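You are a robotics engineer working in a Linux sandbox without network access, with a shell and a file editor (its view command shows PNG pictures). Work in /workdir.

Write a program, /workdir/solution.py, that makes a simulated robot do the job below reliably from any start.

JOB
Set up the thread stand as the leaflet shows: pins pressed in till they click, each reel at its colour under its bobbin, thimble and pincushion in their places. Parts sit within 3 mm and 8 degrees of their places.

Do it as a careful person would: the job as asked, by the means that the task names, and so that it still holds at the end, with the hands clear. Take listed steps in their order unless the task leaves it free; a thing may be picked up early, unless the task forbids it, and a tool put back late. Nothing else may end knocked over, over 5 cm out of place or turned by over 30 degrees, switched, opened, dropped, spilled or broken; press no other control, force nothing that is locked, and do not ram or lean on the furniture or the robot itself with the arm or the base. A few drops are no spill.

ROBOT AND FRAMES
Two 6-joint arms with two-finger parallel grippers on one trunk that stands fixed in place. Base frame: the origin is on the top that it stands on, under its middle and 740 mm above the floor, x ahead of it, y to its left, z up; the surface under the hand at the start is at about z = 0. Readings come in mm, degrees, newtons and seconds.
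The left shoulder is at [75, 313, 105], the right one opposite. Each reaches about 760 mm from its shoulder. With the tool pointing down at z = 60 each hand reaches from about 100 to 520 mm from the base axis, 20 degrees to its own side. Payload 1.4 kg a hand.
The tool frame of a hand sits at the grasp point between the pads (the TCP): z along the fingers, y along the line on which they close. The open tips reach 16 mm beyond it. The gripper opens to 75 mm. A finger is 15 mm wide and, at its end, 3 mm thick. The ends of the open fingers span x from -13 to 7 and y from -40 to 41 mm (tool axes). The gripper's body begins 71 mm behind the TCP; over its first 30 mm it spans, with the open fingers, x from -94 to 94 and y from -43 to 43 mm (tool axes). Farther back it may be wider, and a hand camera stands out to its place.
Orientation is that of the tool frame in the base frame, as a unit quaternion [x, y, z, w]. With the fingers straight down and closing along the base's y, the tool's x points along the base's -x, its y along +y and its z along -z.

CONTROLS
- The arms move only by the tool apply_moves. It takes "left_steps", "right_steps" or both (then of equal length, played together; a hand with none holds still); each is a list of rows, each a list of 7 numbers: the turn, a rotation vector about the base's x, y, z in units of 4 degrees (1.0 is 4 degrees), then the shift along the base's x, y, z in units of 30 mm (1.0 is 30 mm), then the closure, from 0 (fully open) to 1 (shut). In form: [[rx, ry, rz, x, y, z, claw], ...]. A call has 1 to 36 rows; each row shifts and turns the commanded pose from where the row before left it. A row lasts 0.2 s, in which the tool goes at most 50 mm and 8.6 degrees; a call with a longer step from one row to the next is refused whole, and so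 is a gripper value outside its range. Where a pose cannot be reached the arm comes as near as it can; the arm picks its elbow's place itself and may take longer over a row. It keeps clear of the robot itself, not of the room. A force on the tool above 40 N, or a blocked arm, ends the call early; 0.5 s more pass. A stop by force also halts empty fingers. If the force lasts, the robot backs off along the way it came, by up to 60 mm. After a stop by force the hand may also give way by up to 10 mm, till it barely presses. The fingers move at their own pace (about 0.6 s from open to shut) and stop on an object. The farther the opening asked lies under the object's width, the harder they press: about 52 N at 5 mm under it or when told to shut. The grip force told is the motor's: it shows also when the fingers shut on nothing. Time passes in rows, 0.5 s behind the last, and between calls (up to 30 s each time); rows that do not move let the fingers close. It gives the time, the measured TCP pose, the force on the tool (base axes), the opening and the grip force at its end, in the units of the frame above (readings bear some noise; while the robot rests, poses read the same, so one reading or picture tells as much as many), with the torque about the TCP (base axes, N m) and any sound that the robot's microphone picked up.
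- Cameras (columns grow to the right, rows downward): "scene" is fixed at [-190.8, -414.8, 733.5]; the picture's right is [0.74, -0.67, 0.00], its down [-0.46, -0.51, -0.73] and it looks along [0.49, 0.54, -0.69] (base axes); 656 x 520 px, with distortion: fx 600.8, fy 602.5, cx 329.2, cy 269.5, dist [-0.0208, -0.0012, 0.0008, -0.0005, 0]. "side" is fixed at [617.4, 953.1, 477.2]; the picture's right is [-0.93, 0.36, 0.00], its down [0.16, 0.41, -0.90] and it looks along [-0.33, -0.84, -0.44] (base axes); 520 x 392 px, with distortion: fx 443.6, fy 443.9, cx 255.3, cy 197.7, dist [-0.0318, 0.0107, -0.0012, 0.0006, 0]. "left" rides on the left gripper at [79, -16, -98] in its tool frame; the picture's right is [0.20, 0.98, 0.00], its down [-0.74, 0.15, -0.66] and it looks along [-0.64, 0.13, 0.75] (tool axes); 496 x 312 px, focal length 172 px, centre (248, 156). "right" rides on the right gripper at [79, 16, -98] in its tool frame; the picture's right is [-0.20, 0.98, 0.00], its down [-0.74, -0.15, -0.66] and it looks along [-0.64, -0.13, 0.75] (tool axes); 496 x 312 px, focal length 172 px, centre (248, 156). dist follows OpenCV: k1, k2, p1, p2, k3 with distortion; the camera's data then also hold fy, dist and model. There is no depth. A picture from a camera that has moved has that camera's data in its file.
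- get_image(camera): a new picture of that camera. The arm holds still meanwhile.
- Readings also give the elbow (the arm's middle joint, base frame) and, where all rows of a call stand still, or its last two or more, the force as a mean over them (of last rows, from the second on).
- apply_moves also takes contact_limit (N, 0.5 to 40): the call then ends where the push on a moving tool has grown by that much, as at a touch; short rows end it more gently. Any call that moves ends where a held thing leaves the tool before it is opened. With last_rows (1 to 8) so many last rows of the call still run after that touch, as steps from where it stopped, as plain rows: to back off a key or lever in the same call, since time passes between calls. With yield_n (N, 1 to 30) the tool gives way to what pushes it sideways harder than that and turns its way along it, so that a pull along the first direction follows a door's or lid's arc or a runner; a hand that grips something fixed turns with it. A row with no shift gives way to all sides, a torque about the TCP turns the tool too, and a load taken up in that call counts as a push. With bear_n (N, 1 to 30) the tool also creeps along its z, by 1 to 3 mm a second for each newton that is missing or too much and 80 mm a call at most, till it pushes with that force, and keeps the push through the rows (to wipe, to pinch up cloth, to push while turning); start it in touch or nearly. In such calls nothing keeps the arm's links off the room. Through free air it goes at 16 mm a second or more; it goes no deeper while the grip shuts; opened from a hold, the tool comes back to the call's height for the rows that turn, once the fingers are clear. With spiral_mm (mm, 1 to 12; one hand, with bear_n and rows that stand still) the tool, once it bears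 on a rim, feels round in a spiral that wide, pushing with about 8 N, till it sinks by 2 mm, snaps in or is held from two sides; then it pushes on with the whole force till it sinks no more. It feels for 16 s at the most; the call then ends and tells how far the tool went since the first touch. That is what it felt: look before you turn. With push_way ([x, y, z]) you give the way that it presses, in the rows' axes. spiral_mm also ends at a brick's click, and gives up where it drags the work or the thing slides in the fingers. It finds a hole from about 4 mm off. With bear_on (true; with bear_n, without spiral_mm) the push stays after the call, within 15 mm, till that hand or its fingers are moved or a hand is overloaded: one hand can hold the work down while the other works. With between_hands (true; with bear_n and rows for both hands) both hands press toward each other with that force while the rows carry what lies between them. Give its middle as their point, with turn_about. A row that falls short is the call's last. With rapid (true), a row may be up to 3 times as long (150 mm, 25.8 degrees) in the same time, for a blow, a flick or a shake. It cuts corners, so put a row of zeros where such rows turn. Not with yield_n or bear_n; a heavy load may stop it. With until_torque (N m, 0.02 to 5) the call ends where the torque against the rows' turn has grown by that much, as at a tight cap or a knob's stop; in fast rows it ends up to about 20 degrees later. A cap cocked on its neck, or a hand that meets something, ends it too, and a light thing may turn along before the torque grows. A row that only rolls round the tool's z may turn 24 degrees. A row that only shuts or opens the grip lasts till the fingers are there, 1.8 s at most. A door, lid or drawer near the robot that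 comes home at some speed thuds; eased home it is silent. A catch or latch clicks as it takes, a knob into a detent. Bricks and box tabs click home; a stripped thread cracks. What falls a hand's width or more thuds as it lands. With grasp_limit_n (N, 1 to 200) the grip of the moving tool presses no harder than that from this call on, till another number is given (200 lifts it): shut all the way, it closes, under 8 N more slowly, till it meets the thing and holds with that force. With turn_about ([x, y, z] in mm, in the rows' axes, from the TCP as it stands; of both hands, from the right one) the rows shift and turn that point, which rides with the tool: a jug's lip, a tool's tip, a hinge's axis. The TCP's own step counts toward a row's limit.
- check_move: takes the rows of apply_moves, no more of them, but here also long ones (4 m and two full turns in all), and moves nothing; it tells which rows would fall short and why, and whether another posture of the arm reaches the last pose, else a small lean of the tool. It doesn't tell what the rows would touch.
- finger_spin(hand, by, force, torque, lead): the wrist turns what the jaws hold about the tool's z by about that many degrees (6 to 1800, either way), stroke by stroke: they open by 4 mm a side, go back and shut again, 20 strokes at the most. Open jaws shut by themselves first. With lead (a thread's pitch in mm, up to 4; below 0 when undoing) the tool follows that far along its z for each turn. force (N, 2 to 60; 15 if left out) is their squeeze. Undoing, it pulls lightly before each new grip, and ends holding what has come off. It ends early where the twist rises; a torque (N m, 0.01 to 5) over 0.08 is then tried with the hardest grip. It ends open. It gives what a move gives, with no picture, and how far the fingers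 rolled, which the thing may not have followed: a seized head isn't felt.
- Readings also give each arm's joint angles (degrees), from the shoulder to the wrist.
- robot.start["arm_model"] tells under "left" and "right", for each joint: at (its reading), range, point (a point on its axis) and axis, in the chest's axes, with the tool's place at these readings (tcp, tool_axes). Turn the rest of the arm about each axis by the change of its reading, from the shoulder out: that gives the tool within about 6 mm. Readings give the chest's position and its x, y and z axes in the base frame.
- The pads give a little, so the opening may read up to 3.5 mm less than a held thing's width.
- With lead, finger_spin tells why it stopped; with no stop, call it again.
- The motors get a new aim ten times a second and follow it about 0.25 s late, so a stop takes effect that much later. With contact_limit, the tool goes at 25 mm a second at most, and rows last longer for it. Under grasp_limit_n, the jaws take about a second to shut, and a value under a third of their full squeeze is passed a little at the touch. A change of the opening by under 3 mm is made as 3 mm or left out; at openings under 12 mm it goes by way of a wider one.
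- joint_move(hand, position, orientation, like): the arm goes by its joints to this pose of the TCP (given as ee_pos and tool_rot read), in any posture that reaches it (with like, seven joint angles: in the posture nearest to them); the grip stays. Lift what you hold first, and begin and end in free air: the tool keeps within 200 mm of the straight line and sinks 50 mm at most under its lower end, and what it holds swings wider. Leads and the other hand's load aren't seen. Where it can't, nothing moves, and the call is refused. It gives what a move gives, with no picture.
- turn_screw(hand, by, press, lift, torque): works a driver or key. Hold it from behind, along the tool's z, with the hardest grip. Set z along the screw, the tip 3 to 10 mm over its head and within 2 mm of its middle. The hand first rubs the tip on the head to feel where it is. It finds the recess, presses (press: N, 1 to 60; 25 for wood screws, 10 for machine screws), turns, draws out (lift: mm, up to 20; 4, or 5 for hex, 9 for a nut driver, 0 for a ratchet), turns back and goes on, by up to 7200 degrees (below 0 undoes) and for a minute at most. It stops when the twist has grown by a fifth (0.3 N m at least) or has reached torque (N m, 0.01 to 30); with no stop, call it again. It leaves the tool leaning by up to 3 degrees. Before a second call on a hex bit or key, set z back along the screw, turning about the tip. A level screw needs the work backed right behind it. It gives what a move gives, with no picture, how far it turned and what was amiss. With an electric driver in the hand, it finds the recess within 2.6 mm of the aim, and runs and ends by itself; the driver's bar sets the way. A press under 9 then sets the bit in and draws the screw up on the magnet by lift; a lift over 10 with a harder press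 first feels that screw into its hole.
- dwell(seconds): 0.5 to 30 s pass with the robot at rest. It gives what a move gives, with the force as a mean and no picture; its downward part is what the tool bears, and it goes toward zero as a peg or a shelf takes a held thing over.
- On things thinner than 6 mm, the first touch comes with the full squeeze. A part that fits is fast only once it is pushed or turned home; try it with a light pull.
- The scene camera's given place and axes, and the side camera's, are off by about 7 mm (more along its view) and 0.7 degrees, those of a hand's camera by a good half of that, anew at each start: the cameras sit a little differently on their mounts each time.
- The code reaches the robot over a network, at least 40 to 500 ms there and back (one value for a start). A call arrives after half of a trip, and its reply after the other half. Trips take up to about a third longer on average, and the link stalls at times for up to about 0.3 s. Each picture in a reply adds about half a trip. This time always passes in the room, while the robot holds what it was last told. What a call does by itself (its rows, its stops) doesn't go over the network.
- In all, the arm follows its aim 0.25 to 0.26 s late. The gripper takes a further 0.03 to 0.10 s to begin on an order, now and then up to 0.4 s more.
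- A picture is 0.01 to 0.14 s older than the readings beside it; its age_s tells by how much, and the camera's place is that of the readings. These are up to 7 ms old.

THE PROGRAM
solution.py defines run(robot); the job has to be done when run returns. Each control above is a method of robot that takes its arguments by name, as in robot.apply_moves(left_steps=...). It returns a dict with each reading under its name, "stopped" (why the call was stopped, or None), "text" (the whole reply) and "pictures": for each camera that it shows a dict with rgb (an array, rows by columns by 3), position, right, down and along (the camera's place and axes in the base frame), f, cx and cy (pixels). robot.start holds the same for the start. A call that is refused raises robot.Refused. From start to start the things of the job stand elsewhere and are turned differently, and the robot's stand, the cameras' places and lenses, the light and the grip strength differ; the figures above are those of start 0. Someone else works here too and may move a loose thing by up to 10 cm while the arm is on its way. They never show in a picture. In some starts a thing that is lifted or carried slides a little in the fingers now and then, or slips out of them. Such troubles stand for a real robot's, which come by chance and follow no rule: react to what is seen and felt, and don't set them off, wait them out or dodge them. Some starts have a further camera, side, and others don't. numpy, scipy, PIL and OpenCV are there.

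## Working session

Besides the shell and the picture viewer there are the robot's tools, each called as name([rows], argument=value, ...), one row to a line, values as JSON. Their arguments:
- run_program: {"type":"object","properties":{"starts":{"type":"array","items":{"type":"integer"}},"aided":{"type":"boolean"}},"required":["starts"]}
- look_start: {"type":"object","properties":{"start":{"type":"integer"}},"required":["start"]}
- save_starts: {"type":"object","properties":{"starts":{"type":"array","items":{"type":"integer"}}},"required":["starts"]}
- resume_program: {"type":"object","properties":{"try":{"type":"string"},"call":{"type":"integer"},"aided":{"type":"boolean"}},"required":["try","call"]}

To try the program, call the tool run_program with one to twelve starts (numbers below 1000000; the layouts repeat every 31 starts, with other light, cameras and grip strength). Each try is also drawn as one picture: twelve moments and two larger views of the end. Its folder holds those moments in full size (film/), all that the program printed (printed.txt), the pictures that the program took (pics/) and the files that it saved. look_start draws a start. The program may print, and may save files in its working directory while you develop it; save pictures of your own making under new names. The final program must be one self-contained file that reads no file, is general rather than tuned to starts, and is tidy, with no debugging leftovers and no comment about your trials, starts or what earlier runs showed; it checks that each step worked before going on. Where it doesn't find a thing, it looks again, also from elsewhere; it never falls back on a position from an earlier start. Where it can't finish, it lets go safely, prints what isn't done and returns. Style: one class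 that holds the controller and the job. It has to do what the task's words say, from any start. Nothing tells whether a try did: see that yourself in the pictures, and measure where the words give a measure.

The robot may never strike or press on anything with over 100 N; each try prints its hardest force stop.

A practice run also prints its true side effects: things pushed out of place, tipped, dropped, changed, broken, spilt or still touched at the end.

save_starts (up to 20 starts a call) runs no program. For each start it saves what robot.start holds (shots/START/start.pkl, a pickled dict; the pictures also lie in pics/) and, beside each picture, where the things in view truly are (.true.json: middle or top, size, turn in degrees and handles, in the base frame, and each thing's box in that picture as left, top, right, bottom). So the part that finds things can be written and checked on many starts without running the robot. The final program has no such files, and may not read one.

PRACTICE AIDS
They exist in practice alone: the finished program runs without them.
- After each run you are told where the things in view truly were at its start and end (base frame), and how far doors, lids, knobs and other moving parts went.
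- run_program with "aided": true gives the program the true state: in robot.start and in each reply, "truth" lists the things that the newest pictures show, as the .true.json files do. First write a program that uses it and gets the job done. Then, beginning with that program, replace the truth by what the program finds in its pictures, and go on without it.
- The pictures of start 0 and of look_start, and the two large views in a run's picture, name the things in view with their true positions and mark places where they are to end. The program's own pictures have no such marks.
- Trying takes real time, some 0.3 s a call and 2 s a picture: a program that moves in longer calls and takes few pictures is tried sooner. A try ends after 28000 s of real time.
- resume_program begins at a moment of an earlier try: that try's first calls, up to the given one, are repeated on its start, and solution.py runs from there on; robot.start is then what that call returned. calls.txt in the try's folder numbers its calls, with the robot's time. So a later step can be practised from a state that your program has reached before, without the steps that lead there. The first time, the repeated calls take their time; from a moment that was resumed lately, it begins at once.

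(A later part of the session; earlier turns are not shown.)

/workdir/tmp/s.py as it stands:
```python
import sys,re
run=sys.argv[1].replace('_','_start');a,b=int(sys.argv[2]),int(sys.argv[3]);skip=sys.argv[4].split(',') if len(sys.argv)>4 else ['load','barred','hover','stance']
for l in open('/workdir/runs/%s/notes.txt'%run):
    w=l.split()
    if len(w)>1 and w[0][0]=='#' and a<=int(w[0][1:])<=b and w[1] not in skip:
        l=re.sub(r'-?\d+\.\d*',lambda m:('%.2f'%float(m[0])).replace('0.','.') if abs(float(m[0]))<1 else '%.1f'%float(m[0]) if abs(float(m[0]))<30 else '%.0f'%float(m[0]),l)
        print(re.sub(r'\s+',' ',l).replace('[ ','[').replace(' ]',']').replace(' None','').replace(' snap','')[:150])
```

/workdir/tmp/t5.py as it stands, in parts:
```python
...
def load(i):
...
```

```bash
cd /workdir && cat src/4_motion.py src/6_work.py
```

```text
    # ---------------------------------------------------------------- moves

    def commands_for(self, hand, path, push):
        """The motors' commands that lead through true postures, allowing for the joints' errors, droop and play.

        A push (N) for each posture leads the motors on so far that the tool presses straight down with it.
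        """
        arm, path = self.arms[hand], np.asarray(path)
        places, axes, _ = chain(path)
        levers = np.cross(axes, places[:, 6:] - places[:, :6])[..., 2] / 1000
        motors = self.motor_joints(hand, path) - np.reshape(push, (-1, 1)) * levers / STIFFNESS
        commands, reached, way = [arm.command], arm.joints.copy(), np.zeros(6)
        for target in motors:
            moving = np.abs(target - reached) > 0.07 * DEG
            way, reached = np.where(moving, np.sign(target - reached), way), np.where(moving, target, reached)
            lead = np.where(moving, PLAY * way, np.clip(commands[-1] - target - arm.bias, -PLAY, PLAY))
            commands.append(np.clip(target + arm.bias + lead, LIMITS[0] + 0.5 * DEG, LIMITS[1] - 0.5 * DEG))
        turns, shifts = steps_between(commands)
        counts = np.maximum(length(turns) / (7.5 * DEG), length(shifts) / 44).astype(int) + 2
        return np.concatenate([np.linspace(a, b, n)[1:] for a, b, n in zip(commands, commands[1:], counts)]), way

    def rows_for(self, hand, commands):
        arm = self.arms[hand]
        turns, shifts = steps_between([arm.command, *commands])
        return np.c_[turns / (4 * DEG), shifts / 30, np.full(len(shifts), 1 - arm.opening / FULL_GAP)].tolist()

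    def drive(self, hand, path, touching=False, push=0.0):
        """Leads an arm through true postures, one a row."""
        arm = self.arms[hand]
        commands, way = self.commands_for(hand, path, push)
        for batch in np.split(commands, range(36, len(commands), 36)):
            self.take_readings(self.robot.apply_moves(**{f"{hand}_steps": self.rows_for(hand, batch)}))
            row = self.barred_row(hand, batch, self.reply["text"])
            if self.reply["stopped"]:
                arm.command, arm.in_step = arm.joints, False
            else:
                arm.command = batch[-1] if row is None else self.reached([arm.command, *batch][row:row + 2])
                arm.in_step &= row is None
            if not np.any(push):
                require(row is None, f"the {hand} arm fell short")
                require(not self.bumped, f"the {hand} arm has met something")
            require(not arm.load or self.has(hand, arm.load), "it left the fingers")
        if not touching:
            arm.bias = arm.bias + 0.5 * np.abs(way) * np.clip(arm.command - arm.joints - PLAY * way - arm.bias,
                                                              -1.5 * DEG, 1.5 * DEG)

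    def barred_row(self, hand, commands, answer):
        """The row that the robot does not let an arm reach, if any. Its posture is avoided for a while."""
        found = re.search(r"(?:fall short|as the arm can): rows? (\d+)", answer)
        if not found:
            return None
        row = min(int(found[1]), len(commands)) - 1
        self.arms[hand].barred = np.r_[self.arms[hand].barred[-30:], [commands[row]]]
        return row

    def reached(self, ends):
        """The command at which the last call's row between two commands has fallen short."""
        found = re.search(r"short by ([\d.]+) mm", self.reply["text"])
        left = float(found[1]) / max(length(steps_between(ends)[1][0]), 1) if found else 1
        return ends[1] + min(left, 1) * (ends[0] - ends[1])

    def has(self, hand, thing):
        return self.arms[hand].gap > 0.4 * GRIPS[thing.kind][0]

    def get_in_step(self, hand):
        """Tells the arm where it is as an absolute pose, if it is let, so that its commanded pose is known again."""
        arm = self.arms[hand]
        if not arm.in_step:
            command = np.clip(arm.joints + arm.bias, LIMITS[0] + DEG, LIMITS[1] - DEG)
            place, tool = forward(command, shoulder(hand))
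            with contextlib.suppress(self.robot.Refused):
                self.take_readings(self.robot.joint_move(hand=hand, position=place.tolist(),
                                                         orientation=Rotation.from_matrix(tool).as_quat().tolist()))
                arm.command, arm.in_step = command, True

    def path_to(self, hand, goal, beyond=()):
        """A clear path to a posture, or None. The robot has to allow it, and also some postures beyond it."""
        arm, margins = self.arms[hand], [16, 9, 4]
        self.get_in_step(hand)
        for _ in range(6 * np.isfinite([goal, *beyond]).all()):
            way, path = self.route(hand, goal, margins[0]), []
            if way is None:
                del margins[0]
                if not margins:
                    break
                continue
            for a, b in zip(way, way[1:]):
                places = forward(np.linspace(a, b, 9))[0]
                count = max(length(np.diff(places, axis=0)).sum() / 26, np.abs(b - a).sum() / (5 * DEG))
                shares = np.linspace(0, 1, int(count) + 5)[1:]
                path += list(a + (shares - 0.45 * np.sin(2 * np.pi * shares) / (2 * np.pi))[:, None] * (b - a))
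            commands = self.commands_for(hand, [*path, *beyond], 0)[0]
            last = len(commands) - len(beyond)
            commands = np.r_[commands[:last][::-(last // (36 - len(beyond)) + 1)][::-1], commands[last:]]
            row = self.check(hand, commands)
            if row is None:
                arm.trail = np.r_[arm.trail[-24:], way[:-1]]
                return path
            if row >= len(commands) - 2 - len(beyond):
                break
            if row < 3:
                self.back_off(hand)
        return None

    def check(self, hand, commands):
        """The first of some commands that the robot would not let an arm reach, if any."""
        answer = self.robot.check_move(**{f"{hand}_steps": self.rows_for(hand, commands)})["text"]
        if "short" in answer: self.note("barred", hand, len(commands), answer[answer.find("(row"):][:80])
        return self.barred_row(hand, commands, answer)

    def back_off(self, hand):
        """Turns one joint of an arm that is hemmed in toward more room, if the robot allows it."""
        arm, joints = self.arms[hand], np.r_[np.eye(6)[:4], -np.eye(6)[:4]]
        paths = self.true_joints(hand) + joints[:, None] * span(0, 12, 3)[:, None] * DEG
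        room = np.array([self.clearance(hand, path, arm.gap, load=arm.load) for path in paths])
        for k in np.argsort(-room.mean(1)):
            if room[k].min() > min(room[k, 0] - 1, 9) and self.leeway(hand, paths[k, -1]) > 0:
                if self.check(hand, self.commands_for(hand, paths[k], 0)[0]) is None:
                    self.note("back off", hand, k, room[k])
                    self.drive(hand, paths[k])
                    return

    def travel(self, hand, goal):
        """Takes an arm through free air to a posture."""
        path = self.path_to(hand, goal)
        require(path, f"the {hand} arm finds no clear way")
        self.drive(hand, path)

    def glide(self, hand, place, tool, pace=5.0, touching=False):
        """Moves the TCP along a straight line, by pace a row."""
        start, axes = self.tool_pose(hand)
        twist = spin_of(tool @ axes.T)
        shares = np.linspace(0, 1, int(max(length(place - start) / pace, length(twist) / (2 * DEG))) + 2)[1:, None]
        path = self.posture(hand, start + shares * (place - start), spin(shares * twist) @ axes)
        require(np.isfinite(path).all(), "it is out of reach")
        self.drive(hand, path, touching)

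    def trim(self, hand, point, place, tool, tolerance):
        """Brings a point of the tool to where a pose would put it, by moving as few joints as will do."""
        goal = place + tool @ point
        for attempt in range(7):
            joints = self.true_joints(hand)
            places, axes, now = chain(joints, self.base(hand))
            here = places[6] + now @ point
            weights = np.array([1, 1, 0.5, 25, 25, 6])
            miss = np.r_[goal - here, spin_of(tool @ now.T)] * weights
            if length(miss) < tolerance or attempt == 6 or miss[2] < 0 and self.reply[f"{hand}_ft_force"][2] > 3.5:
                break
            slope = np.r_[np.cross(axes, here - places[:6]).T, axes.T] * weights[:, None]
            options = []
            for used in itertools.product((0, 1), repeat=6):
                step = np.linalg.lstsq(np.r_[slope * used, 8 * np.eye(6)], np.r_[miss, np.zeros(6)], rcond=None)[0]
                step[np.abs(step) < 0.08 * DEG] = 0
                jerk = ((slope * JERK * (step != 0)) ** 2).sum()
                options.append((length(miss - slope @ step) ** 2 + 0.5 * jerk, step))
            step = min(options, key=lambda option: option[0])[1]
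            if not step.any():
                break
            self.drive(hand, [joints + step] * 2)

    def set_gap(self, hand, gap, squeeze=200):
        arm = self.arms[hand]
        arm.opening = float(np.clip(gap, 0, FULL_GAP))
        rows = [[0] * 6 + [1 - arm.opening / FULL_GAP]] * 3
        self.take_readings(self.robot.apply_moves(**{f"{hand}_steps": rows}, grasp_limit_n=squeeze))

    def look(self, name, sought=None):
        """Takes a picture and learns from it."""
        view = self.view_of(name, self.robot.get_image(camera=name)["pictures"][name])
        arm = self.arms.get(name)
        if arm and arm.tips_seen < 3 and arm.gap > 60 and not arm.load:
            self.calibrate_camera(view)
            self.mask_arms(view)
        if arm and arm.load:
            self.see_load(view, arm.load)
        self.see(view, sought)
        return view


    # ---------------------------------------------------------------- the job

    def seat_at(self, choices, surface, base=None):
        """A place on the stand for one of some things. It may rest on what another seat holds."""
        kind = choices[0].kind
        height, entry, play = FITS[kind]
        return Record(choices=choices, base=base, thing=None, trouble="an earlier step is not done", frame=self.stand,
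                      point=surface + height * UP, entry=entry, play=play, upright=True,
                      rise=max(entry + 16, SIZES[kind][1] + 9 - GRIPS[kind][1]))

    @staticmethod
    def filled(seat):
        return seat.thing is not None and seat.thing.done

    def attempt(self, step, *arguments):
        """Runs a step. If it breaks off, brings the hands into a safe state and gives the trouble."""
        try:
            return step(*arguments)
        except (RuntimeError, self.robot.Refused) as trouble:
            self.note("TROUBLE", str(trouble)[:200], self.reply["stopped"], self.heard)
            self.loosen(self.stand, 2, 0.5 * DEG)
            for hand in SIDES:
                try:
                    self.recover(hand)
                except (RuntimeError, self.robot.Refused) as more:
                    self.note("MORE", str(more)[:200])
            return str(trouble)

    def recover(self, hand):
        """Takes stock of what a hand holds and raises it clear."""
        arm = self.arms[hand]
        self.get_in_step(hand)
        if arm.load and not self.has(hand, arm.load):
            self.lose(arm.load)
            arm.load = None
            self.take_readings(self.robot.dwell(seconds=3))
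        if not arm.load and arm.opening == 0:
            self.set_gap(hand, arm.gap + 16)
        place, tool = self.tool_pose(hand)
        options = []
        for way in (backing(tool, run) for run in ((0,) if arm.load else (0, 0.6, 1.5))):
            places = place + span(0, 90, 10)[:, None] * unit(way)
            joints = self.posture(hand, places, tool)
            count = max(np.cumprod(self.leeway(hand, joints) > 0).sum(), 1)
            clear = np.minimum(self.clearance(hand, joints[:count], arm.gap, load=arm.load), 14).round()
            best = clear.argmax()
            options.append((clear[best] + 3 * (clear[:best + 1].min() - clear[0]), places[best]))
        goal = max(options, key=lambda option: option[0])[1]
        if goal[2] > place[2]:
            self.glide(hand, goal, tool, touching=True)

    def find(self, thing):
        """Searches for a thing: first where it was, then all over the table, then for it lying anyhow."""
        if not thing.fallen:
            if not thing.frame.known or self.look_for([thing]):
                self.look_around(thing)
            if thing.frame.known and not thing.misses:
                return
        known, thing.searches = thing.frame.known or thing.fallen, thing.searches + 1
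        self.lose(thing)
        if not (known and self.look_closely(thing)) and self.track_down(thing, self.look_around()):
            self.look_closely(thing)
        thing.searches *= not thing.frame.known

    def look_closely(self, thing):
        views = [*itertools.islice(self.views_of(self.middle_of(thing)), 3), *map(self.look, self.cameras)]
        return self.track_down(thing, views)

    def fetch(self, choices, seat):
        """Picks up one of some things, a fallen one or else the handiest, by a hold that suits the seat."""
        if any(thing.frame is self.holder and thing.misses > 1 for thing in choices):
            self.find_again(self.holder)
        for thing in choices:
            if (not thing.frame.known or thing.misses > 1) and thing.searches < 4:
                self.find(thing)
        choices = sorted((thing for thing in choices if thing.frame.known), key=lambda thing: not thing.fallen)
        require(choices, "it is not to be seen")
        if choices[0].kind != "pin" and self.on_seat(choices[0], seat):
            self.suppose(seat)
            self.confirm([seat])
            return
        plans = []
        for thing in choices:
            plans += self.plans(thing, *self.pose_of(thing), seat)
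            if any(plan.cost < 1 or thing.fallen and len(thing.tried) < 3 for plan in plans):
                break
        cramped = min((plan.onward for plan in plans), default=0) + CRAMPED
        if not any(plan.cost < cramped for plan in plans):
            plans += self.extractions(choices[0], cramped)
        plan = self.first_allowed(plans)
        if not plan:
            self.look_for(choices[:1])
            require(False, "no hand can take it")
        self.note("plan", plan.thing.name, plan.cost, plan.hand, plan.tool[:, 2], plan.way, plan.gap, *self.pose_of(plan.thing))
        if self.descend(plan):
            (self.take if plan.gap else self.drag)(plan)

    def first_allowed(self, plans):
        """Approaches by the best plan that the robot allows, and gives it."""
        return next((plan for slack, count in ((5, 12), (1, 50)) for plan in self.varied(plans, count)
                     if self.approach(plan, slack)), None)

    def advance(self, seat):
        """Brings a thing to a seat, or a step nearer to it. A grip that has failed is made anew."""
        if not self.held():
            self.fetch([thing for thing in seat.choices if not thing.done], seat)
        for thing in self.held():
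            tool = self.stance_at(thing, seat)
            if tool is None or thing.grip.tries > (thing.kind == "pin"):
                self.set_aside(thing, seat)
            else:
                self.put(thing, seat, tool)

    def held(self):
        return [arm.load for arm in self.arms.values() if arm.load]

    def fill(self, seat):
        """Works on a seat until it is filled or the tries are used up, and ends with empty hands."""
        for _ in range(6):
            if not self.filled(seat):
                seat.trouble = self.attempt(self.advance, seat) or "it did not get to its seat"
        for _ in range(3):
            for thing in self.held():
                self.attempt(self.set_aside, thing, seat)
        for thing in self.held():
            self.attempt(self.set_down, thing)

    def work(self):
        """Does the job in the leaflet's order, and prints what could not be done."""
        pins = [self.seat_at(self.pins, hole) for hole in HOLES]
        reels = [self.seat_at([reel], *rest) for reel, *rest in zip(self.reels, HOLES, pins)]
        bobbins = [self.seat_at([bobbin], *rest) for bobbin, *rest in zip(self.bobbins, HOLES, reels)]
        others = [self.seat_at([self.thimble], PEG), self.seat_at([self.cushion], RECESS)]
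        self.survey()
        for _ in range(2):
            for seat in pins * 2 + reels * 2 + bobbins * 2 + others * 2:
                if not self.held() and (seat.base is None or self.filled(seat.base)):
                    self.fill(seat)
            seated = [seat for seat in bobbins + others if self.filled(seat)]
            for seat in seated:
                self.suppose(seat)
            if not self.attempt(self.confirm, seated) and all(map(self.filled, seated)):
                break
        for hand in SIDES:
            self.attempt(self.park, hand)
        for seat in pins + reels + bobbins + others:
            if not self.filled(seat):
                print(f"Not done: {seat.choices[0].name if len(seat.choices) == 1 else 'a pin'}: {seat.trouble}")

    def note(self, *words):
        pass


def run(robot):
    ThreadStandJob(robot).work()
```

```bash
cd /workdir && sed -n 1,220p src/5_job.py
```

```text
    # ---------------------------------------------------------------- finding everything

    def park(self, hand, work=(0, 0)):
        """Rests an arm clear of a place of work. The other arm goes first if it is in the way."""
        goal, other = self.parking(hand, work), other_than(hand)
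        if np.abs(self.true_joints(hand) - goal).max() > 6 * DEG:
            path = self.clearance(hand, goal[None], FULL_GAP)[0] > 4 and self.path_to(hand, goal)
            if path:
                self.drive(hand, path)
            else:
                self.note("other first", other)
                self.travel(other, self.parking(other))
                self.travel(hand, goal)

    def fixed_views(self):
        return [self.view_of(name, self.robot.get_image(camera=name)["pictures"][name]) for name in self.cameras]

    def survey(self):
        """Finds the furniture with the fixed cameras, then looks around with both hands."""
        views = [self.view_of(name, self.robot.start["pictures"][name]) for name in self.cameras]
        for hand in SIDES:
            self.get_in_step(hand)
            self.look(hand)
            start = self.true_joints(hand)
            self.drive(hand, np.linspace(start, start - [0, 22 * DEG, 0, 0, 0, 0], 9)[1:])
            self.travel(hand, FOLDED)
        views += self.fixed_views()
        for hand, side in SIDES.items():
            self.travel(hand, FOLDED - [20 * side * DEG, 0, 0, 0, 0, 0])
        views += self.fixed_views()
        self.find_furniture(views, [self.stand, self.leaflet, self.holder])
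        fixed, views = views, views + self.look_around()
        if sum(dot.sightings > 0 for dot in self.dots) < 4:
            self.find_furniture(views, [self.stand])
            views = fixed + self.look_around()
        self.find_furniture([view for view in views if view.name in self.cameras], [self.leaflet])
        self.find_furniture(views, [self.holder])
        for view in fixed:
            self.see(view)

    def look_around(self, sought=None):
        """Looks over the table with both hands and the fixed cameras, or until a sought thing is seen."""
        views = []
        for hand in SIDES:
            self.park(hand)
        for hand in SIDES:
            views += [self.look(name) for name in self.cameras if sought]
            for lookout in LOOKOUTS:
                if any(sought in view.seen for view in views):
                    return views
                views += self.look_from(hand, *lookout)
            self.park(hand)
        return views + [self.look(name) for name in self.cameras]

    def look_for(self, things):
        """Looks from several sides where some things should be. Gives those that are not to be seen."""
        seen = []
        for thing in things:
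            for view in () if thing in seen else self.views_of(self.middle_of(thing)):
                seen += view.seen
                if thing in seen:
                    break
        return [thing for thing in things if thing not in seen]

    def views_of(self, place):
        """Takes pictures of a place from several sides, one whenever it is asked for."""
        for hand in sorted(SIDES, key=lambda name: length(place - shoulder(name))):
            x, y, _ = (place - shoulder(hand)) * [1, SIDES[hand], 0]
            out = np.hypot(x, y)
            for yaw in (0, 70, -70) if out < 650 else ():
                yield from self.look_from(hand, np.arctan2(y, x) / DEG, np.clip(out - 20, 200, 380), yaw,
                                          np.clip(out / 10 - 20, 8, 25))

    def look_from(self, hand, bearing, out, yaw, tilt):
        """Looks from high over the table, if the hand can get there."""
        arm, bearing, yaw = self.arms[hand], bearing * SIDES[hand] * DEG, yaw * SIDES[hand] * DEG
        self.park(other_than(hand))
        if not arm.load:
            arm.opening = FULL_GAP
        for height in (185, 170, 155):
            place = shoulder(hand) + [out * np.cos(bearing), out * np.sin(bearing), height]
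            joints = self.posture(hand, place, attitude(bearing + yaw, tilt * DEG))
            if self.leeway(hand, joints) > 2 * DEG:
                if self.clearance(hand, joints[None], max(arm.gap, arm.opening), load=arm.load) > 18:
                    if not self.attempt(self.travel, hand, joints):
                        return [self.look(hand)]
                break
        return []

    def find_again(self, frame):
        """Finds the stand or the holder after it has been moved."""
        self.loosen(frame, 40, 10 * DEG)
        self.find_furniture(self.look_around(), [frame])
        for thing in self.things:
            if thing.frame is frame:
                thing.misses = 0
        for name in self.cameras:
            self.look(name)

    # ---------------------------------------------------------------- taking

    def see_load(self, view, thing):
        """Measures how the held thing sits in the fingers, also after it has slid in them.

        A pin looks alike all along its length, so how far it has slid is left to the touch.
        """
        (place, tool), grip = view.tool, thing.grip
        foot, axis, slack = place + tool @ grip.foot, tool @ grip.axis, np.diag(grip.slack) @ np.kron(np.eye(2), tool.T)
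        clear = self.clear_of(view, thing, foot, axis, *self.solids())
        best = self.fit(view, thing, foot, axis, clear, slack, place) or Record(support=0)
        if best.support < 0.6 and thing.kind != "pin":
            fits = [self.fit(view, thing, foot - slide * UP, axis, clear, 2 * slack, place) 
                    for slide in span(-6, max(18, thing.height - 12), 3)]
            slid = max(filter(None, fits), key=lambda fit: fit.support, default=best)
            if slid.support > max(best.support + 0.2, 0.55):
                self.note("slid", thing.foot, thing.axis, (slid.foot - place) @ tool, slid.axis @ tool, best.support, slid.support)
                best, grip.foot, grip.axis = slid, (slid.foot - place) @ tool, slid.axis @ tool
        self.note("load", best.support and best.amounts, best.support)
        if best.support > 0.45:
            thing.foot, thing.axis = (best.foot - place) @ tool, best.axis @ tool

    def above(self, plan, rise):
        """The place of the TCP at some height on its way down to a thing."""
        return self.pose_of(plan.thing)[0] - plan.tool @ plan.hold + rise * plan.way

    def approach(self, plan, slack):
        """Brings the open hand over a thing, if the robot lets it go on from there with some slack to all sides."""
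        hand, thing = plan.hand, plan.thing
        foot, axis = self.pose_of(thing)
        places = [self.above(plan, share * self.lift(thing, axis)) for share in (1, 0.7, 0.45, 0.2)]
        places += [self.above(plan, 0) + slack * np.r_[aside, -0.4] for aside in ((1, 0), (0, 1), (-1, 0), (0, -1))]
        postures = self.posture(hand, np.array(places), plan.tool)
        work = np.r_[foot[:2], self.floor_under(thing, foot, axis)]
        if not self.clearance(hand, postures[:4], plan.gap, work, None, [thing]).min() > 1:
            return False
        self.park(other_than(hand), foot)
        if abs(self.arms[hand].opening - plan.gap) > 3:
            self.set_gap(hand, plan.gap)
        path = self.path_to(hand, postures[0], postures[1:])
        if path:
            thing.tried.append((hand, plan.tool, foot))
            self.drive(hand, path)
        return bool(path)

    def descend(self, plan):
        """Lowers the hand to the thing under it. Tells if it did, which it does not if the plan no longer fits."""
        thing, hand, tool = plan.thing, plan.hand, plan.tool
        planned, sightings = self.pose_of(thing), thing.sightings
        self.look(hand, thing)
        foot, axis = self.pose_of(thing)
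        if not thing.misses and (length(foot - planned[0]) > 6 or length(axis - planned[1]) > 8 * DEG):
            thing.tried.pop()
            return False
        require(thing.misses < 2, "it is not where it was seen")
        high = min(self.lift(thing, axis) - 6, thing.height + 6 - GRIPS[thing.kind][1] * axis[2])
        for rise in (high, 0 if plan.gap else 6):
            for _ in range(3):
                with contextlib.suppress(RuntimeError):
                    self.glide(hand, self.above(plan, rise), tool)
                    self.trim(hand, plan.hold, self.above(plan, rise), tool, 1.2)
                require(not self.bumped, f"the {hand} arm has met something")
                self.look(hand, thing if rise == high else None)
                off = length(self.above(plan, rise) - self.tool_pose(hand)[0])
                self.note("take", rise, thing.misses, self.above(plan, rise) - self.tool_pose(hand)[0])
                faint = thing.sightings > sightings and thing.kind in ("pin", "thimble")
                require(rise < high or not thing.misses or faint, "it is not where it was seen")
                require(length(self.pose_of(thing)[0] - foot) < 6, "it has been moved")
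                if off < (3.5 if rise else 1.6):
                    break
            require(off < 6, "the fingers do not get to it")
        return True

    def drag(self, plan):
        """Rests the shut fingers on the thing under them and slides it to where it has more room."""
        thing, hand, foot = plan.thing, plan.hand, self.pose_of(plan.thing)[0]
        for place in self.above(plan, 0) - span(0, 6, 1.5)[:, None] * UP:
            self.glide(hand, place, plan.tool, 2, True)
            if self.tool_pose(hand)[0][2] > place[2] + 2:
                break
        steps = turn(2, YAWS)[:, None, :, 0] * span(0, 55, 5)[:, None]
        joints = np.nan_to_num(self.posture(hand, place + steps, plan.tool))
        room = prism_distance((foot + steps)[..., None, :], self.solids([thing])[1], flat=True).min(-1)
        clear = np.array([self.clearance(hand, path, 0, foot, None, [thing]) for path in joints])
        score = np.minimum(room, 50).mean(1) + 2 * np.minimum(clear, 8).mean(1)
        best = np.argmax(np.where(self.leeway(hand, joints).min(1) > 0, score, -np.inf))
        self.note("drag", steps[best, -1], room[best].round(), clear[best].round())
        self.leave_loose(thing, foot + steps[best, -1] / 2, UP, 15)
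        self.drive(hand, joints[best], True)
        self.note("pulled", self.tool_pose(hand)[0] + plan.tool @ plan.hold - foot, self.reply[f"{hand}_ft_force"])
        self.glide(hand, self.tool_pose(hand)[0] + 35 * backing(plan.tool, 0.45), plan.tool, touching=True)
        self.look(hand, thing)
        self.note("dragged", foot, self.pose_of(thing)[0], thing.misses)

    def take(self, plan):
        """Picks up the thing between the fingers."""
        thing, hand, arm = plan.thing, plan.hand, self.arms[plan.hand]
        if thing.kind == "pin" and not standing(thing.axis):
            self.glide(hand, self.above(plan, 0) - 4 * UP, plan.tool, 2, True)
        if abs(plan.tool[2, 1]) > 0.1:
            self.set_gap(hand, 0, 4)
        self.set_gap(hand, 0)
        self.note("shut", arm.gap)
        if not 0.75 * GRIPS[thing.kind][0] - 1.2 < arm.gap < GRIPS[thing.kind][0] + 1.5:
            thing.fallen, thing.misses = True, 2
            require(False, "the fingers missed it")
        (foot, axis), (place, tool) = self.pose_of(thing), self.tool_pose(hand)
        thing.hand, thing.done, thing.misses, arm.load = hand, False, 0, thing
        thing.foot, thing.axis = self.foot_first(thing, (foot - place) @ tool * [1, 0, 1], unit(axis @ tool * [1, 0, 1]))
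        thing.grip = Record(foot=thing.foot, axis=thing.axis, up=tool[2], tries=0,
                            slack=GRIP_SLACK * (1 if standing(axis) and abs(tool[2, 1]) < 0.1 else 2))
        self.glide(hand, place + self.lift(thing, axis) * plan.way, tool, 4)
        self.look(hand)
        thing.tried.pop()

    # ---------------------------------------------------------------- placing

    def offset(self, thing, seat):
        """Where a thing's foot is, counted from its seat."""
        return self.pose_of(thing)[0] - self.in_frame(seat.frame, seat.point)
```

```bash
cd /workdir && sed -n 221,440p src/5_job.py
```

```text
    def stance_at(self, thing, seat):
        """The best tool axes with which the held thing goes onto a seat, or None."""
        up = thing.axis if seat.upright else thing.grip.up
        cost, tools = self.seatings(thing.hand, thing, thing.foot[None], up[None], seat)
        self.note("stance", cost.min(), tools[0, cost.argmin()][:, 0], tools[0, cost.argmin()][:, 2])
        return tools[0, cost.argmin()] if np.isfinite(cost).any() else None

    def carry(self, thing, seat, tool):
        """Takes the held thing to over a seat."""
        foot = self.in_frame(seat.frame, seat.point)
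        thing.tried.append((thing.hand, tool, foot))
        self.park(other_than(thing.hand), foot)
        self.travel(thing.hand, self.posture(thing.hand, foot + seat.rise * UP - tool @ thing.foot, tool))

    def check_stand(self, thing):
        """Looks at the stand past a held thing. If it is not seen where it was, finds it anew and breaks off."""
        former = self.in_frame(self.stand, HOLES)
        for doubt in (0, 15):
            self.loosen(self.stand, doubt, 0.5 * doubt * DEG)
            view = self.look(thing.hand)
            if sum(mark.frame is self.stand for mark in view.seen) > 1:
                return view
        self.recover(thing.hand)
        self.find_again(self.stand)
        require(length(self.in_frame(self.stand, HOLES) - former).max() < 12, "the stand has been moved")
        thing.grip.tries += 1
        raise RuntimeError("the camera does not see past it")

    def move_foot(self, thing, seat, offset, tool, touching=False):
        """Brings the held thing's foot to an offset from its seat."""
        tool = uprighting(tool @ thing.axis) @ tool if seat.upright else tool
        place = self.in_frame(seat.frame, seat.point) + offset - tool @ thing.foot
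        self.glide(thing.hand, place, tool, 2.5 if length(offset - self.offset(thing, seat)) < 20 else 5, touching)
        if not touching:
            self.trim(thing.hand, thing.foot, place, tool, 0.35 * seat.play + 0.2)
        return self.offset(thing, seat)

    def press_home(self, thing, seat):
        """Presses a pin harder and harder while it is in its hole. Tells whether it has clicked."""
        hand, start, self.heard = thing.hand, self.offset(thing, seat), ""
        for force, highest in ((10, 9.5), (16, 6), (22, 4), (28, 0)):
            self.drive(hand, [self.true_joints(hand)] * 6, True, force * np.array([0.4, 0.6, 0.8, 1, 1, 1]))
            reached = self.offset(thing, seat)
            self.note("press", force, reached, self.reply[f"{hand}_ft_force"], self.heard)
            slid = reached[2] < -9 or length((reached - start)[:2]) > 9
            if "snap" in self.heard or slid or reached[2] > highest:
                break
        self.drive(hand, [self.true_joints(hand)] * 4, True, force * np.array([0.5, 0.2, 0, 0]))
        if "snap" in self.heard:
            return True
        thing.grip.tries += slid
        require(not slid, "it has slid in the fingers")
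        return False

    def enter(self, thing, seat, tool):
        """Dabs for the seat's opening, each time where it is likeliest to be, and pushes the thing home."""
        hand, spots = thing.hand, grid(span(-6, 6, 0.4), span(-6, 6, 0.4), [0])
        sight = unit(tool @ (thing.foot - camera_mount(hand)[0])) * [1, 1, 0]
        errors = length(spots - 0.45 * np.outer(spots @ sight, sight))
        chance = np.exp(-0.5 * (errors / 0.9) ** 2) + 0.03 * np.exp(-0.5 * (errors / 2.7) ** 2)

        def finds(places):
            return 0.92 / (1 + (length(places[..., None, :2] - spots[:, :2]) / seat.play) ** 6)

        for _ in range(10):
            aim = spots[np.argmax(finds(spots) @ chance)]
            for _ in range(3):
                self.move_foot(thing, seat, aim + (seat.entry + 4) * UP, tool)
                view = self.check_stand(thing)
                off = self.offset(thing, seat)
                self.note("hover", aim, off, self.pose_of(thing)[1] / DEG, [t.name for t in view.seen if t.frame is seat.frame].__len__())
                require(thing.kind == "pin" or length((off - aim)[:2]) < 7, "something is in its way")
                if length((off - aim)[:2]) < 0.5 * seat.play + 0.3 or off[2] > seat.entry + 6:
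                    break
            touch = self.move_foot(thing, seat, aim + (seat.entry - 6.5) * UP, tool, True)
            self.note("dab", touch, self.reply[f"{hand}_ft_force"])
            if touch[2] > seat.entry + 2.5:
                thing.grip.foot = thing.grip.foot - thing.grip.axis * (touch[2] - seat.entry)
                thing.foot = thing.foot - thing.axis * (touch[2] - seat.entry)
            elif thing.kind == "pin":
                if self.press_home(thing, seat):
                    return
            elif touch[2] < seat.entry - 3:
                middle = np.average(spots, 0, chance * finds(touch))
                down = self.move_foot(thing, seat, middle + (0.7 if thing.kind in ALIKE else -0.5) * UP, tool, True)
                self.note("down", down, self.reply[f"{hand}_ft_force"])
                require(length(down[:2]) < 6, "it went down beside its seat")
                if down[2] < max(4, seat.entry - 9):
                    return
            chance *= 1 - finds(touch) * (touch[2] <= seat.entry + 2.5)
            self.move_foot(thing, seat, self.offset(thing, seat) * [1, 1, 0] + (seat.entry + 5) * UP, tool, True)
        require(False, "it does not go in")

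    def centre(self, thing, seat):
        """Shifts a held thing that is on its pin to the middle of its seat. The pin gives way in its hole."""
        for _ in range(3):
            self.look(thing.hand)
            off, (place, tool) = self.offset(thing, seat), self.tool_pose(thing.hand)
            self.note("centre", off)
            if not 1.2 < length(off[:2]) < 6:
                break
            self.trim(thing.hand, thing.foot, place - off + max(off[2], 0.7) * UP, tool, 0.7)

    def put(self, thing, seat, tool):
        """Seats the held thing on the stand and lets go of it."""
        self.loosen(self.stand, 0.3, 0.1 * DEG)
        self.carry(thing, seat, tool)
        self.check_stand(thing)
        thing.grip.tries += 1
        self.enter(thing, seat, tool)
        if thing.kind in ALIKE:
            self.centre(thing, seat)
        self.note("seated", self.offset(thing, seat), self.tool_pose(thing.hand)[1][:, 0], self.state[self.stand.slot][2] / DEG)
        if thing.kind == "pin":
            self.leave_seated(thing, seat)
            self.let_go(thing, seat.rise)
        else:
            self.suppose(seat)
            self.let_go(thing, seat.rise)
            self.confirm([seat])

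    @staticmethod
    def leave_seated(thing, seat):
        thing.frame, thing.foot, thing.axis, thing.tried, seat.thing = seat.frame, seat.point, UP, [], thing
        thing.done, thing.fallen = True, False

    def suppose(self, seat):
        """Notes that a thing should be on its seat, but has yet to be seen there."""
        self.leave_loose(seat.choices[0], self.in_frame(seat.frame, seat.point), UP, 5)

    def confirm(self, seats):
        """Counts loose things as seated if they are seen on their seats, and as lost if they are not to be seen."""
        things = [seat.choices[0] for seat in seats]
        missing = self.look_for([thing for thing in things if self.spread_of(thing.own, self.spread) > 3])
        for thing, seat in zip(things, seats):
            self.note("confirm", thing.name, thing in missing, self.offset(thing, seat), self.spread_of(thing.own, self.spread))
            if thing in missing:
                self.lose(thing)
            elif self.on_seat(thing, seat):
                self.leave_seated(thing, seat)
            else:
                thing.fallen = True

    def on_seat(self, thing, seat):
        return standing(thing.axis) and length(self.offset(thing, seat)) < 6

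    def lose(self, thing):
        """Notes that a thing has fallen from where it was."""
        self.leave_loose(thing, self.pose_of(thing)[0] * [1, 1, 0], UP, 40)
        thing.hand, thing.own.known, thing.tried, thing.fallen = None, False, [], True

    def spot_at(self, thing, spot, upright):
        """A place on the table for the held thing, as a seat."""
        height = 0 if upright else -self.floor_under(thing, np.zeros(3), uprighting(thing.grip.up) @ thing.axis)
        place, axes = self.frame_pose(self.stand)
        return Record(frame=self.stand, point=(spot * [1, 1, 0] + height * UP - place) @ axes, entry=0, rise=40,
                      upright=upright)

    def set_aside(self, thing, goal):
        """Sets the held thing down on a clear spot, upright if it can, from where it can go on to its goal."""
        options, thing.detours = [], thing.detours + 1
        for upright in (True, False)[thing.kind == "pin":]:
            for spot in self.free_spots(thing.hand, self.in_frame(goal.frame, goal.point)):
                seat = self.spot_at(thing, spot, upright)
                tool = self.stance_at(thing, seat)
                if tool is not None:
                    onward = self.plans(thing, self.in_frame(seat.frame, seat.point), tool @ thing.axis, goal)
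                    options.append((onward[0].cost if onward else np.inf, seat, tool))
                    if options[-1][0] < 12:
                        break
            if options:
                break
        require(options, "there is no room to set it down")
        _, seat, tool = min(options, key=lambda option: option[0])
        self.carry(thing, seat, tool)
        self.look(thing.hand)
        self.set_down(thing, seat, tool)

    def set_down(self, thing, seat=None, tool=None):
        """Lowers the held thing until it rests, on a seat or else right under the hand, and lets go of it.

        One that did not go onto the stand may not have been held as was thought, so it has to be found anew.
        """
        if not seat:
            seat, tool = self.spot_at(thing, self.pose_of(thing)[0], False), self.tool_pose(thing.hand)[1]
        for height in span(self.offset(thing, seat)[2] - 8, -3, 7):
            if self.move_foot(thing, seat, height * UP, tool, True)[2] > height + 4:
                break
        foot, axis = self.pose_of(thing)
        axis = UP if axis[2] > 0.9 else inclined(axis, PIN_SLOPE * (thing.kind == "pin"))
        self.leave_loose(thing, foot - self.floor_under(thing, foot, axis) * UP, axis, 3)
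        thing.fallen |= thing.kind == "pin"
        self.let_go(thing, seat.rise)
        if thing.grip.tries and thing.kind != "pin":
            thing.fallen, thing.misses = True, 2

    def leave_loose(self, thing, foot, axis, spread):
        """Notes that a thing rests somewhere by itself."""
        middle = foot + axis * thing.height / 2
        self.set_frame(thing.own, [middle[0], middle[1], 0], [spread, spread, DEG])
        thing.frame, thing.axis, thing.done, thing.misses = thing.own, axis, False, 0
        thing.foot = foot - middle * [1, 1, 0]

    def let_go(self, thing, rise):
        """Opens the fingers, raises them clear and looks at the thing."""
        hand, arm = thing.hand, self.arms[thing.hand]
        thing.hand, arm.load, thing.misses = None, None, 0
        self.set_gap(hand, arm.gap + 13)
        place, tool = self.tool_pose(hand)
        self.glide(hand, place + rise * UP, tool, 6)
        view = self.look(hand, thing)
        self.note("placed", thing.name, thing in view.seen, thing.misses)
        return view
```

```bash
cd /workdir && python tmp/s.py 040_186 585 640 load,barred | head -50; echo ----; python tmp/s.py 040_242 440 500 load,barred | head -50; grep -n "bumped" src/*.py
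```

```text
#590 centre [.44 -.23 1.5] 
#590 seated [.44 -.23 1.5] [-.92 .35 -.19] 174 
#593 placed blue bobbin True 0 
#593 confirm blue bobbin False [-.35 .13 .00] 1.4 
#597 plan purple bobbin .00 left [.02 -.17 -.98] [.00 .00 1.0] 37 [89 86 .00] [.00 .00 1.0] 
#603 take 15.5 0 [-.25 -2.0 .29] 
#605 take 0 0 [.16 -.06 -2.6] 
#607 take 0 0 [.32 -.19 -2.6] 
#609 take 0 0 [.26 -.28 -2.5] 
#610 shut 19.8 
#612 stance .00 [-.91 .38 -.17] [.16 -.07 -.98] 
#614 TROUBLE the left arm has met something stopped in row 12 (left hand): the held thing left the tool; the commanded pose is now the measured one 
#628 ways 7.0 6.9 6.1 5.3 
#628 track purple bobbin [150 73 13.6] 4 7.0 [151 73 9.9] [.67 .74 .04] 
#631 plan purple bobbin 12.8 left [-.28 -.31 -.91] [.00 .00 1.0] 37 [147 68 10.5] [.67 .74 .00] 
#635 take 18.0 0 [-.75 -.38 1.4] 
#637 take 0 0 [.47 -.27 -2.1] 
#640 take 0 0 [.80 -.14 -1.8] 
----
#440 take 0 0 [.57 .22 .33] 
#441 shut 28.8 
#443 stance .00 [-.85 .49 -.18] [.16 -.08 -.98] 
#451 hover [.00 .00 .00] [.03 .21 66] [.16 -.09 57] 6 
#452 dab [.47 -.00 57] [2.0, -1.1, -.10] 
#453 down [.71 -.74 1.1] [.30, -.40, .70] 
#454 centre [.47 -1.0 1.3] 
#454 seated [.47 -1.0 1.3] [-.85 .50 -.18] 150 
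#457 placed blue reel True 0 
#457 confirm blue reel False [.44 -1.4 .00] 1.6 
#460 plan purple reel .00 left [.16 .07 -.98] [.00 .00 1.0] 45 [404 412 .00] [.00 .00 1.0] 
#463 take 29 0 [-.09 -1.1 -.79] 
#466 take 0 0 [-.82 -.40 -.45] 
#467 shut 28.6 
#469 stance .00 [-.85 .49 -.19] [.16 -.09 -.98] 
#471 TROUBLE the left arm has met something stopped in row 7 (left hand): the held thing left the tool; the commanded pose is now the measured one 
#486 ways 7.2 7.2 7.2 7.1 
#486 track purple reel [398 416 16.5] 4 7.2 [399 416 14.3] [.41 -.91 -.02] 
#490 plan purple reel 6.0 left [.23 -.52 -.82] [.00 .00 1.0] 45 [407 397 15.0] [-.41 .91 .00] 
#493 take 39 0 [.27 -1.1 -.67] 
#495 take 0 0 [-.36 .56 -.72] 
#496 shut 28.8 
#498 stance 2.5 [-.43 -.24 -.87] [.75 .45 -.49] 
src/1_filter.py:11:        self.reply, self.gains, self.heard, self.bumped = robot.start, {}, "", False
src/1_filter.py:133:        self.bumped = bool(reply["stopped"]) or "leant on" in reply["text"]
src/4_motion.py:41:                require(not self.bumped, f"the {hand} arm has met something")
src/5_job.py:162:                require(not self.bumped, f"the {hand} arm has met something")
```

```bash
cd /workdir && python tmp/s.py 040_190 300 470 load,barred,stance | head -70; echo ----; python tmp/s.py 040_193 715 800 barred | head -40
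```

```text
#300 press 22 [-.21 2.0 2.3] [.20, .00, 10.7] 
#301 press 28 [-.88 1.3 1.9] [-1.3, 1.9, 10.6] 
#311 hover [-1.6 .40 .00] [-1.7 .98 16.4] [-.03 -.15 57] 10 
#312 dab [.08 -.21 10.0] [-.90, -.70, 2.7] 
#313 press 10 [-.34 1.3 5.7] [1.8, -2.0, 6.1] 
#314 press 16 [-.19 1.3 4.5] [.00, -.40, 8.6] 
#315 press 22 [-.67 1.4 3.3] [-.30, -.90, 8.8] 
#316 press 28 [-.66 1.5 3.3] [-.70, -.50, 9.4] 
#325 hover [-1.6 .40 .00] [-1.2 .03 18.5] [-1.0 .45 57] 10 
#326 dab [-1.6 .54 13.9] [-2.2, .60, 9.3] 
#327 press 10 [-3.2 1.3 12.0] [.80, -.80, 11.1] 
#332 hover [2.0 -.80 .00] [3.5 -.64 18.0] [-.48 .15 57] 11 
#334 hover [2.0 -.80 .00] [2.2 -1.5 17.1] [.35 .12 57] 9 
#335 dab [3.6 -1.9 14.1] [.20, -.50, 2.9] 
#336 press 10 [2.8 -.10 12.4] [.60, .90, 10.4] 
#346 hover [2.0 .00 .00] [2.0 -.06 18.6] [-.54 -.37 57] 10 
#347 dab [1.1 -.42 9.4] [-1.0, -.70, 3.6] 
#348 press 10 [.69 1.6 5.3] [.90, -.30, 6.3] 
#349 press 16 [.25 1.3 3.7] [1.0, -.80, 6.8] 
#350 press 22 [.23 1.9 2.6] [.60, -.20, 8.8] 
#351 press 28 [.17 1.6 2.6] [-.10, -.70, 8.8] 
#361 hover [-1.2 -1.6 .00] [-1.5 -2.1 17.2] [.37 .33 57] 10 
#362 dab [1.0 -2.1 13.9] [-.60, 1.6, 5.4] 
#363 press 10 [-.15 -1.0 12.2] [.00, .40, 10.1] 
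#373 hover [-1.6 -1.2 .00] [-1.4 -.67 17.7] [-.15 .18 57] 10 
#374 dab [-.62 -2.1 14.0] [-1.9, 1.5, 8.3] 
#375 press 10 [-1.9 -.58 12.3] [1.2, .00, 8.7] 
#380 hover [.00 2.0 .00] [.78 1.1 18.7] [-.93 .77 57] 10 
#384 hover [.00 2.0 .00] [-.53 2.4 16.8] [.43 -.36 57] 10 
#385 dab [.91 .44 12.1] [-.40, -.10, .70] 
#386 press 10 [.17 1.1 8.4] [1.2, -1.0, 4.6] 
#387 press 16 [.15 1.6 5.3] [.80, -.70, 6.0] 
#388 press 22 [.16 1.7 5.3] [.50, -.70, 5.2] 
#390 TROUBLE it does not go in 
#406 hover [.00 .00 .00] [-2.2 1.5 15.8] [1.9 -1.2 57] 5 
#410 hover [.00 .00 .00] [.83 -1.6 18.7] [-1.2 .72 57] 6 
#414 hover [.00 .00 .00] [-.28 .96 17.5] [-.23 -.27 57] 5 
#415 dab [.35 -.46 8.9] [.30, 2.3, 4.5] 
#416 press 10 [.18 1.3 4.3] [1.9, -.30, 7.5] 
#417 press 16 [-.66 2.7 -1.6] [1.6, .30, 14.0] 
#418 seated [.47 .05 -.33] [-.24 .87 -.42] 2.5 
#421 placed pin 5 True 0 
#425 plan pin 6 1.0 left [.41 -.41 -.82] [.00 .00 1.0] 21 [421 -120 8.0] [.00 .00 1.0] 
#428 take 39 0 [.50 .20 -.48] 
#433 take 0 0 [.93 .02 2.3] 
#437 take 0 0 [.06 .26 -.37] 
#438 shut 3.9 
#448 hover [.00 .00 .00] [-.32 -.03 17.2] [1.5 -.27 57] 6 
#449 dab [2.4 .04 13.8] [.30, .30, 2.1] 
#450 press 10 [1.1 1.2 11.5] [.20, -.20, 10.9] 
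#460 hover [-.40 .00 .00] [1.2 -.77 18.6] [-.73 .25 57] 8 
#464 hover [-.40 .00 .00] [-1.8 -.27 17.7] [.84 .01 57] 7 
----
#743 TROUBLE the camera does not see past it 
#743 stance .22 [-.00 .99 -.16] [-.00 -.16 -.99] 
#743 stance .00 [-.98 .13 -.16] [.16 -.03 -.99] 
#746 load [.55 -.08 .70 -.40 .51 .04] .57 
#756 placed the thimble True 0 
#767 ways 2.3 0 6.2 0 
#767 track the thimble [353 271 14.0] 4 6.2 [351 271 11.3] [-.01 .00 1.0] 
#770 plan the thimble .11 left [.17 -.02 -.98] [.00 .00 1.0] 34 [351 271 .00] [.00 .00 1.0] 
#774 take 23.0 0 [-.25 -.71 .25] 
#776 take 0 1 [-.66 -.45 -.57] 
#777 shut 16.6 
#779 load [-.40 .16 .51 -.09 .54 .06] .54 
#779 stance .13 [-.95 .25 -.19] [.18 -.05 -.98] 
#782 load [.21 -.37 -.44 -.01 .48 .04] .70 
#785 load [-.00 -.80 -.10 -.09 .80 .06] .66 
#785 hover [.00 .00 .00] [-.61 .04 16.6] [.74 -.47 57] 4 
#786 dab [-.51 -.28 8.9] [.40, -.90, -.40] 
#787 down [-.81 .26 .83] [-.80, .60, 4.8] 
#787 seated [-.81 .26 .83] [-.95 .25 -.19] 175 
#790 placed the thimble True 0 
#790 confirm the thimble False [1.1 .78 .00] 1.1 
#794 plan the pincushion 6.0 left [.17 .04 -.98] [.00 .00 1.0] 57 [361 403 .00] [.00 .00 1.0] 
#798 take 29.0 0 [-1.3 -.15 -.23] 
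#800 take 0 0 [.82 -.37 .55] 
```

```bash
cd /workdir && python tmp/s.py 040_190 255 304 load | head -50; python - <<'E'
import sys,pickle;sys.path[:0]=['lib']
from dev import *
log,d=pickle.load(open('runs/040_start190/log.pkl','rb'))
for n,name,k,r in log:
    if n in (298,299,300,301,302,315,316,388,389,416,417):
        h=[a for a in k if a.endswith('_steps')][0][:-6]
        print(n,h,np.round(r[h+'_ee_pos'],1),r[h+'_ft_force'],np.round(r[h+'_joint angles'],1),np.round(np.sum(k[h+'_steps'],0)[3:6]*30,1),r['stopped'],r['text'][:0])
        if n in (301,316): print(r['text'][:600])
E
```

```text
#260 hover [.00 .00 .00] [1.4 -1.0 18.9] [-.52 .27 57] 11 
#267 hover [.00 .00 .00] [-.03 .17 18.1] [.75 -.48 57] 10 
#268 dab [.04 .19 10.4] [.20, -1.0, 1.5] 
#269 press 10 [-.25 1.2 6.0] [1.1, -1.6, 3.6] 
#270 press 16 [-.22 1.3 6.0] [1.4, -1.9, 3.9] 
#277 hover [.80 -.80 .00] [2.0 -.68 17.9] [-.68 .01 57] 11 
#281 hover [.80 -.80 .00] [.05 -.31 18.1] [.78 -.02 57] 10 
#282 dab [.35 -.04 10.0] [.80, .60, 3.0] 
#283 press 10 [-.81 1.3 4.7] [1.6, .30, 6.2] 
#284 press 16 [-.61 1.0 3.7] [-.50, -.30, 8.3] 
#285 press 22 [-.77 1.3 3.0] [.80, .40, 7.8] 
#286 press 28 [-.77 1.3 3.0] [.80, .40, 10.0] 
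#296 hover [-1.6 .00 .00] [-.80 -.10 18.6] [-1.3 .54 57] 10 
#297 dab [.48 -.09 9.2] [-1.7, .20, 4.7] 
#298 press 10 [.16 1.1 5.2] [.60, -1.0, 6.7] 
#299 press 16 [-.28 1.9 2.8] [-.20, .50, 9.5] 
#300 press 22 [-.21 2.0 2.3] [.20, .00, 10.7] 
#301 press 28 [-.88 1.3 1.9] [-1.3, 1.9, 10.6] 
298 left [222.  217.9  96.2] [0.6, -1.0, 6.7] [ 28.4 -30.2   0.  133.2  56.8  92.4   3.1] [-24.1  12.7 -14.5] None 
299 left [221.9 217.7  94. ] [-0.2, 0.5, 9.5] [ 28.5 -29.4   0.  133.1  56.7  92.5   3.2] [-15.9   8.2 -12.2] None 
300 left [222.1 217.7  93.6] [0.2, 0.0, 10.7] [ 28.4 -29.2   0.  133.1  56.7  92.5   3.1] [-27.   14.4 -15.2] None 
301 left [221.7 217.1  93.3] [-1.3, 1.9, 10.6] [ 28.7 -29.    0.  133.1  56.7  92.5   3.2] [-41.8  21.8 -19. ] None 
time_s: 546.7
left_ee_pos: [221.7, 217.1, 93.3]
left_tool_rot: [0.214, 0.962, -0.025, 0.166]
left_ft_force: [-1.3, 1.9, 10.6]
left_moment: [-0.03, -0.02, 0.01]
left_finger_gap: 3.9
left_grip_force: 60.0
left_joint angles: [28.7, -29.0, 0.0, 133.1, 56.7, 92.5, 3.2]
left_elbow: [-35.1, 352.1, 336.1]
left hand out of reach, approached as far as the arm can: row 1 (row 1: the arm would meet the robot's body; short by 5.0 mm and 1.0 degrees)
right_ee_pos: [211.9, -348.6, 206.9]
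right_tool_rot: [0.112, 0.97, -0.045, 0.209]
right_ft_force: [-0.9, 0.4, 1.1]
right_moment: [0.01, 0.03, 0.0]
right_finger
302 left [221.8 217.1  93.3] [-0.6, 0.4, 10.3] [ 28.7 -29.    0.  133.1  56.7  92.5   3.2] [ 27.7 -12.2  21.7] None 
315 left [221.7 218.2  94.3] [-0.3, -0.9, 8.8] [ 28.4 -29.8   0.  133.4  56.6  92.7   3.8] [-30.4  15.3 -15.9] None 
316 left [221.7 218.2  94.3] [-0.7, -0.5, 9.4] [ 28.3 -29.8   0.  133.4  56.6  92.7   3.8] [-43.4  22.4 -19.8] None 
time_s: 566.9
left_ee_pos: [221.7, 218.2, 94.3]
left_tool_rot: [0.205, 0.963, -0.026, 0.172]
left_ft_force: [-0.7, -0.5, 9.4]
left_moment: [-0.05, -0.06, 0.01]
left_finger_gap: 3.9
left_grip_force: 59.9
left_joint angles: [28.3, -29.8, 0.0, 133.4, 56.6, 92.7, 3.8]
left_elbow: [-38.0, 353.1, 333.9]
left hand out of reach, approached as far as the arm can: row 1 (row 1: the arm would meet the robot's body; short by 7.0 mm and 2.0 degrees)
right_ee_pos: [211.8, -348.5, 206.9]
right_tool_rot: [0.112, 0.97, -0.045, 0.209]
right_ft_force: [-0.6, 1.2, 0.0]
right_moment: [0.0, 0.0, -0.03]
right_finger
388 left [221.6 218.4  96.4] [0.5, -0.7, 5.2] [ 28.  -30.6   0.  133.4  56.7  92.    2.8] [-32.9  16.3 -17.8] None 
389 left [221.6 218.4  96.4] [1.3, -0.4, 4.9] [ 28.  -30.6   0.  133.4  56.7  92.    2.8] [ 25.6 -11.1  17.7] None 
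416 left [224.3 216.6  97.5] [1.9, -0.3, 7.5] [ 18.5 -22.8   0.  128.3  65.7  68.6 -55.9] [-16.2  13.6 -12.4] None 
417 left [224.2 217.4  91.7] [1.6, 0.3, 14.0] [ 18.7 -21.9   0.  129.   65.1  68.9 -56.1] [ -7.8   6.7 -10.7] None 
```

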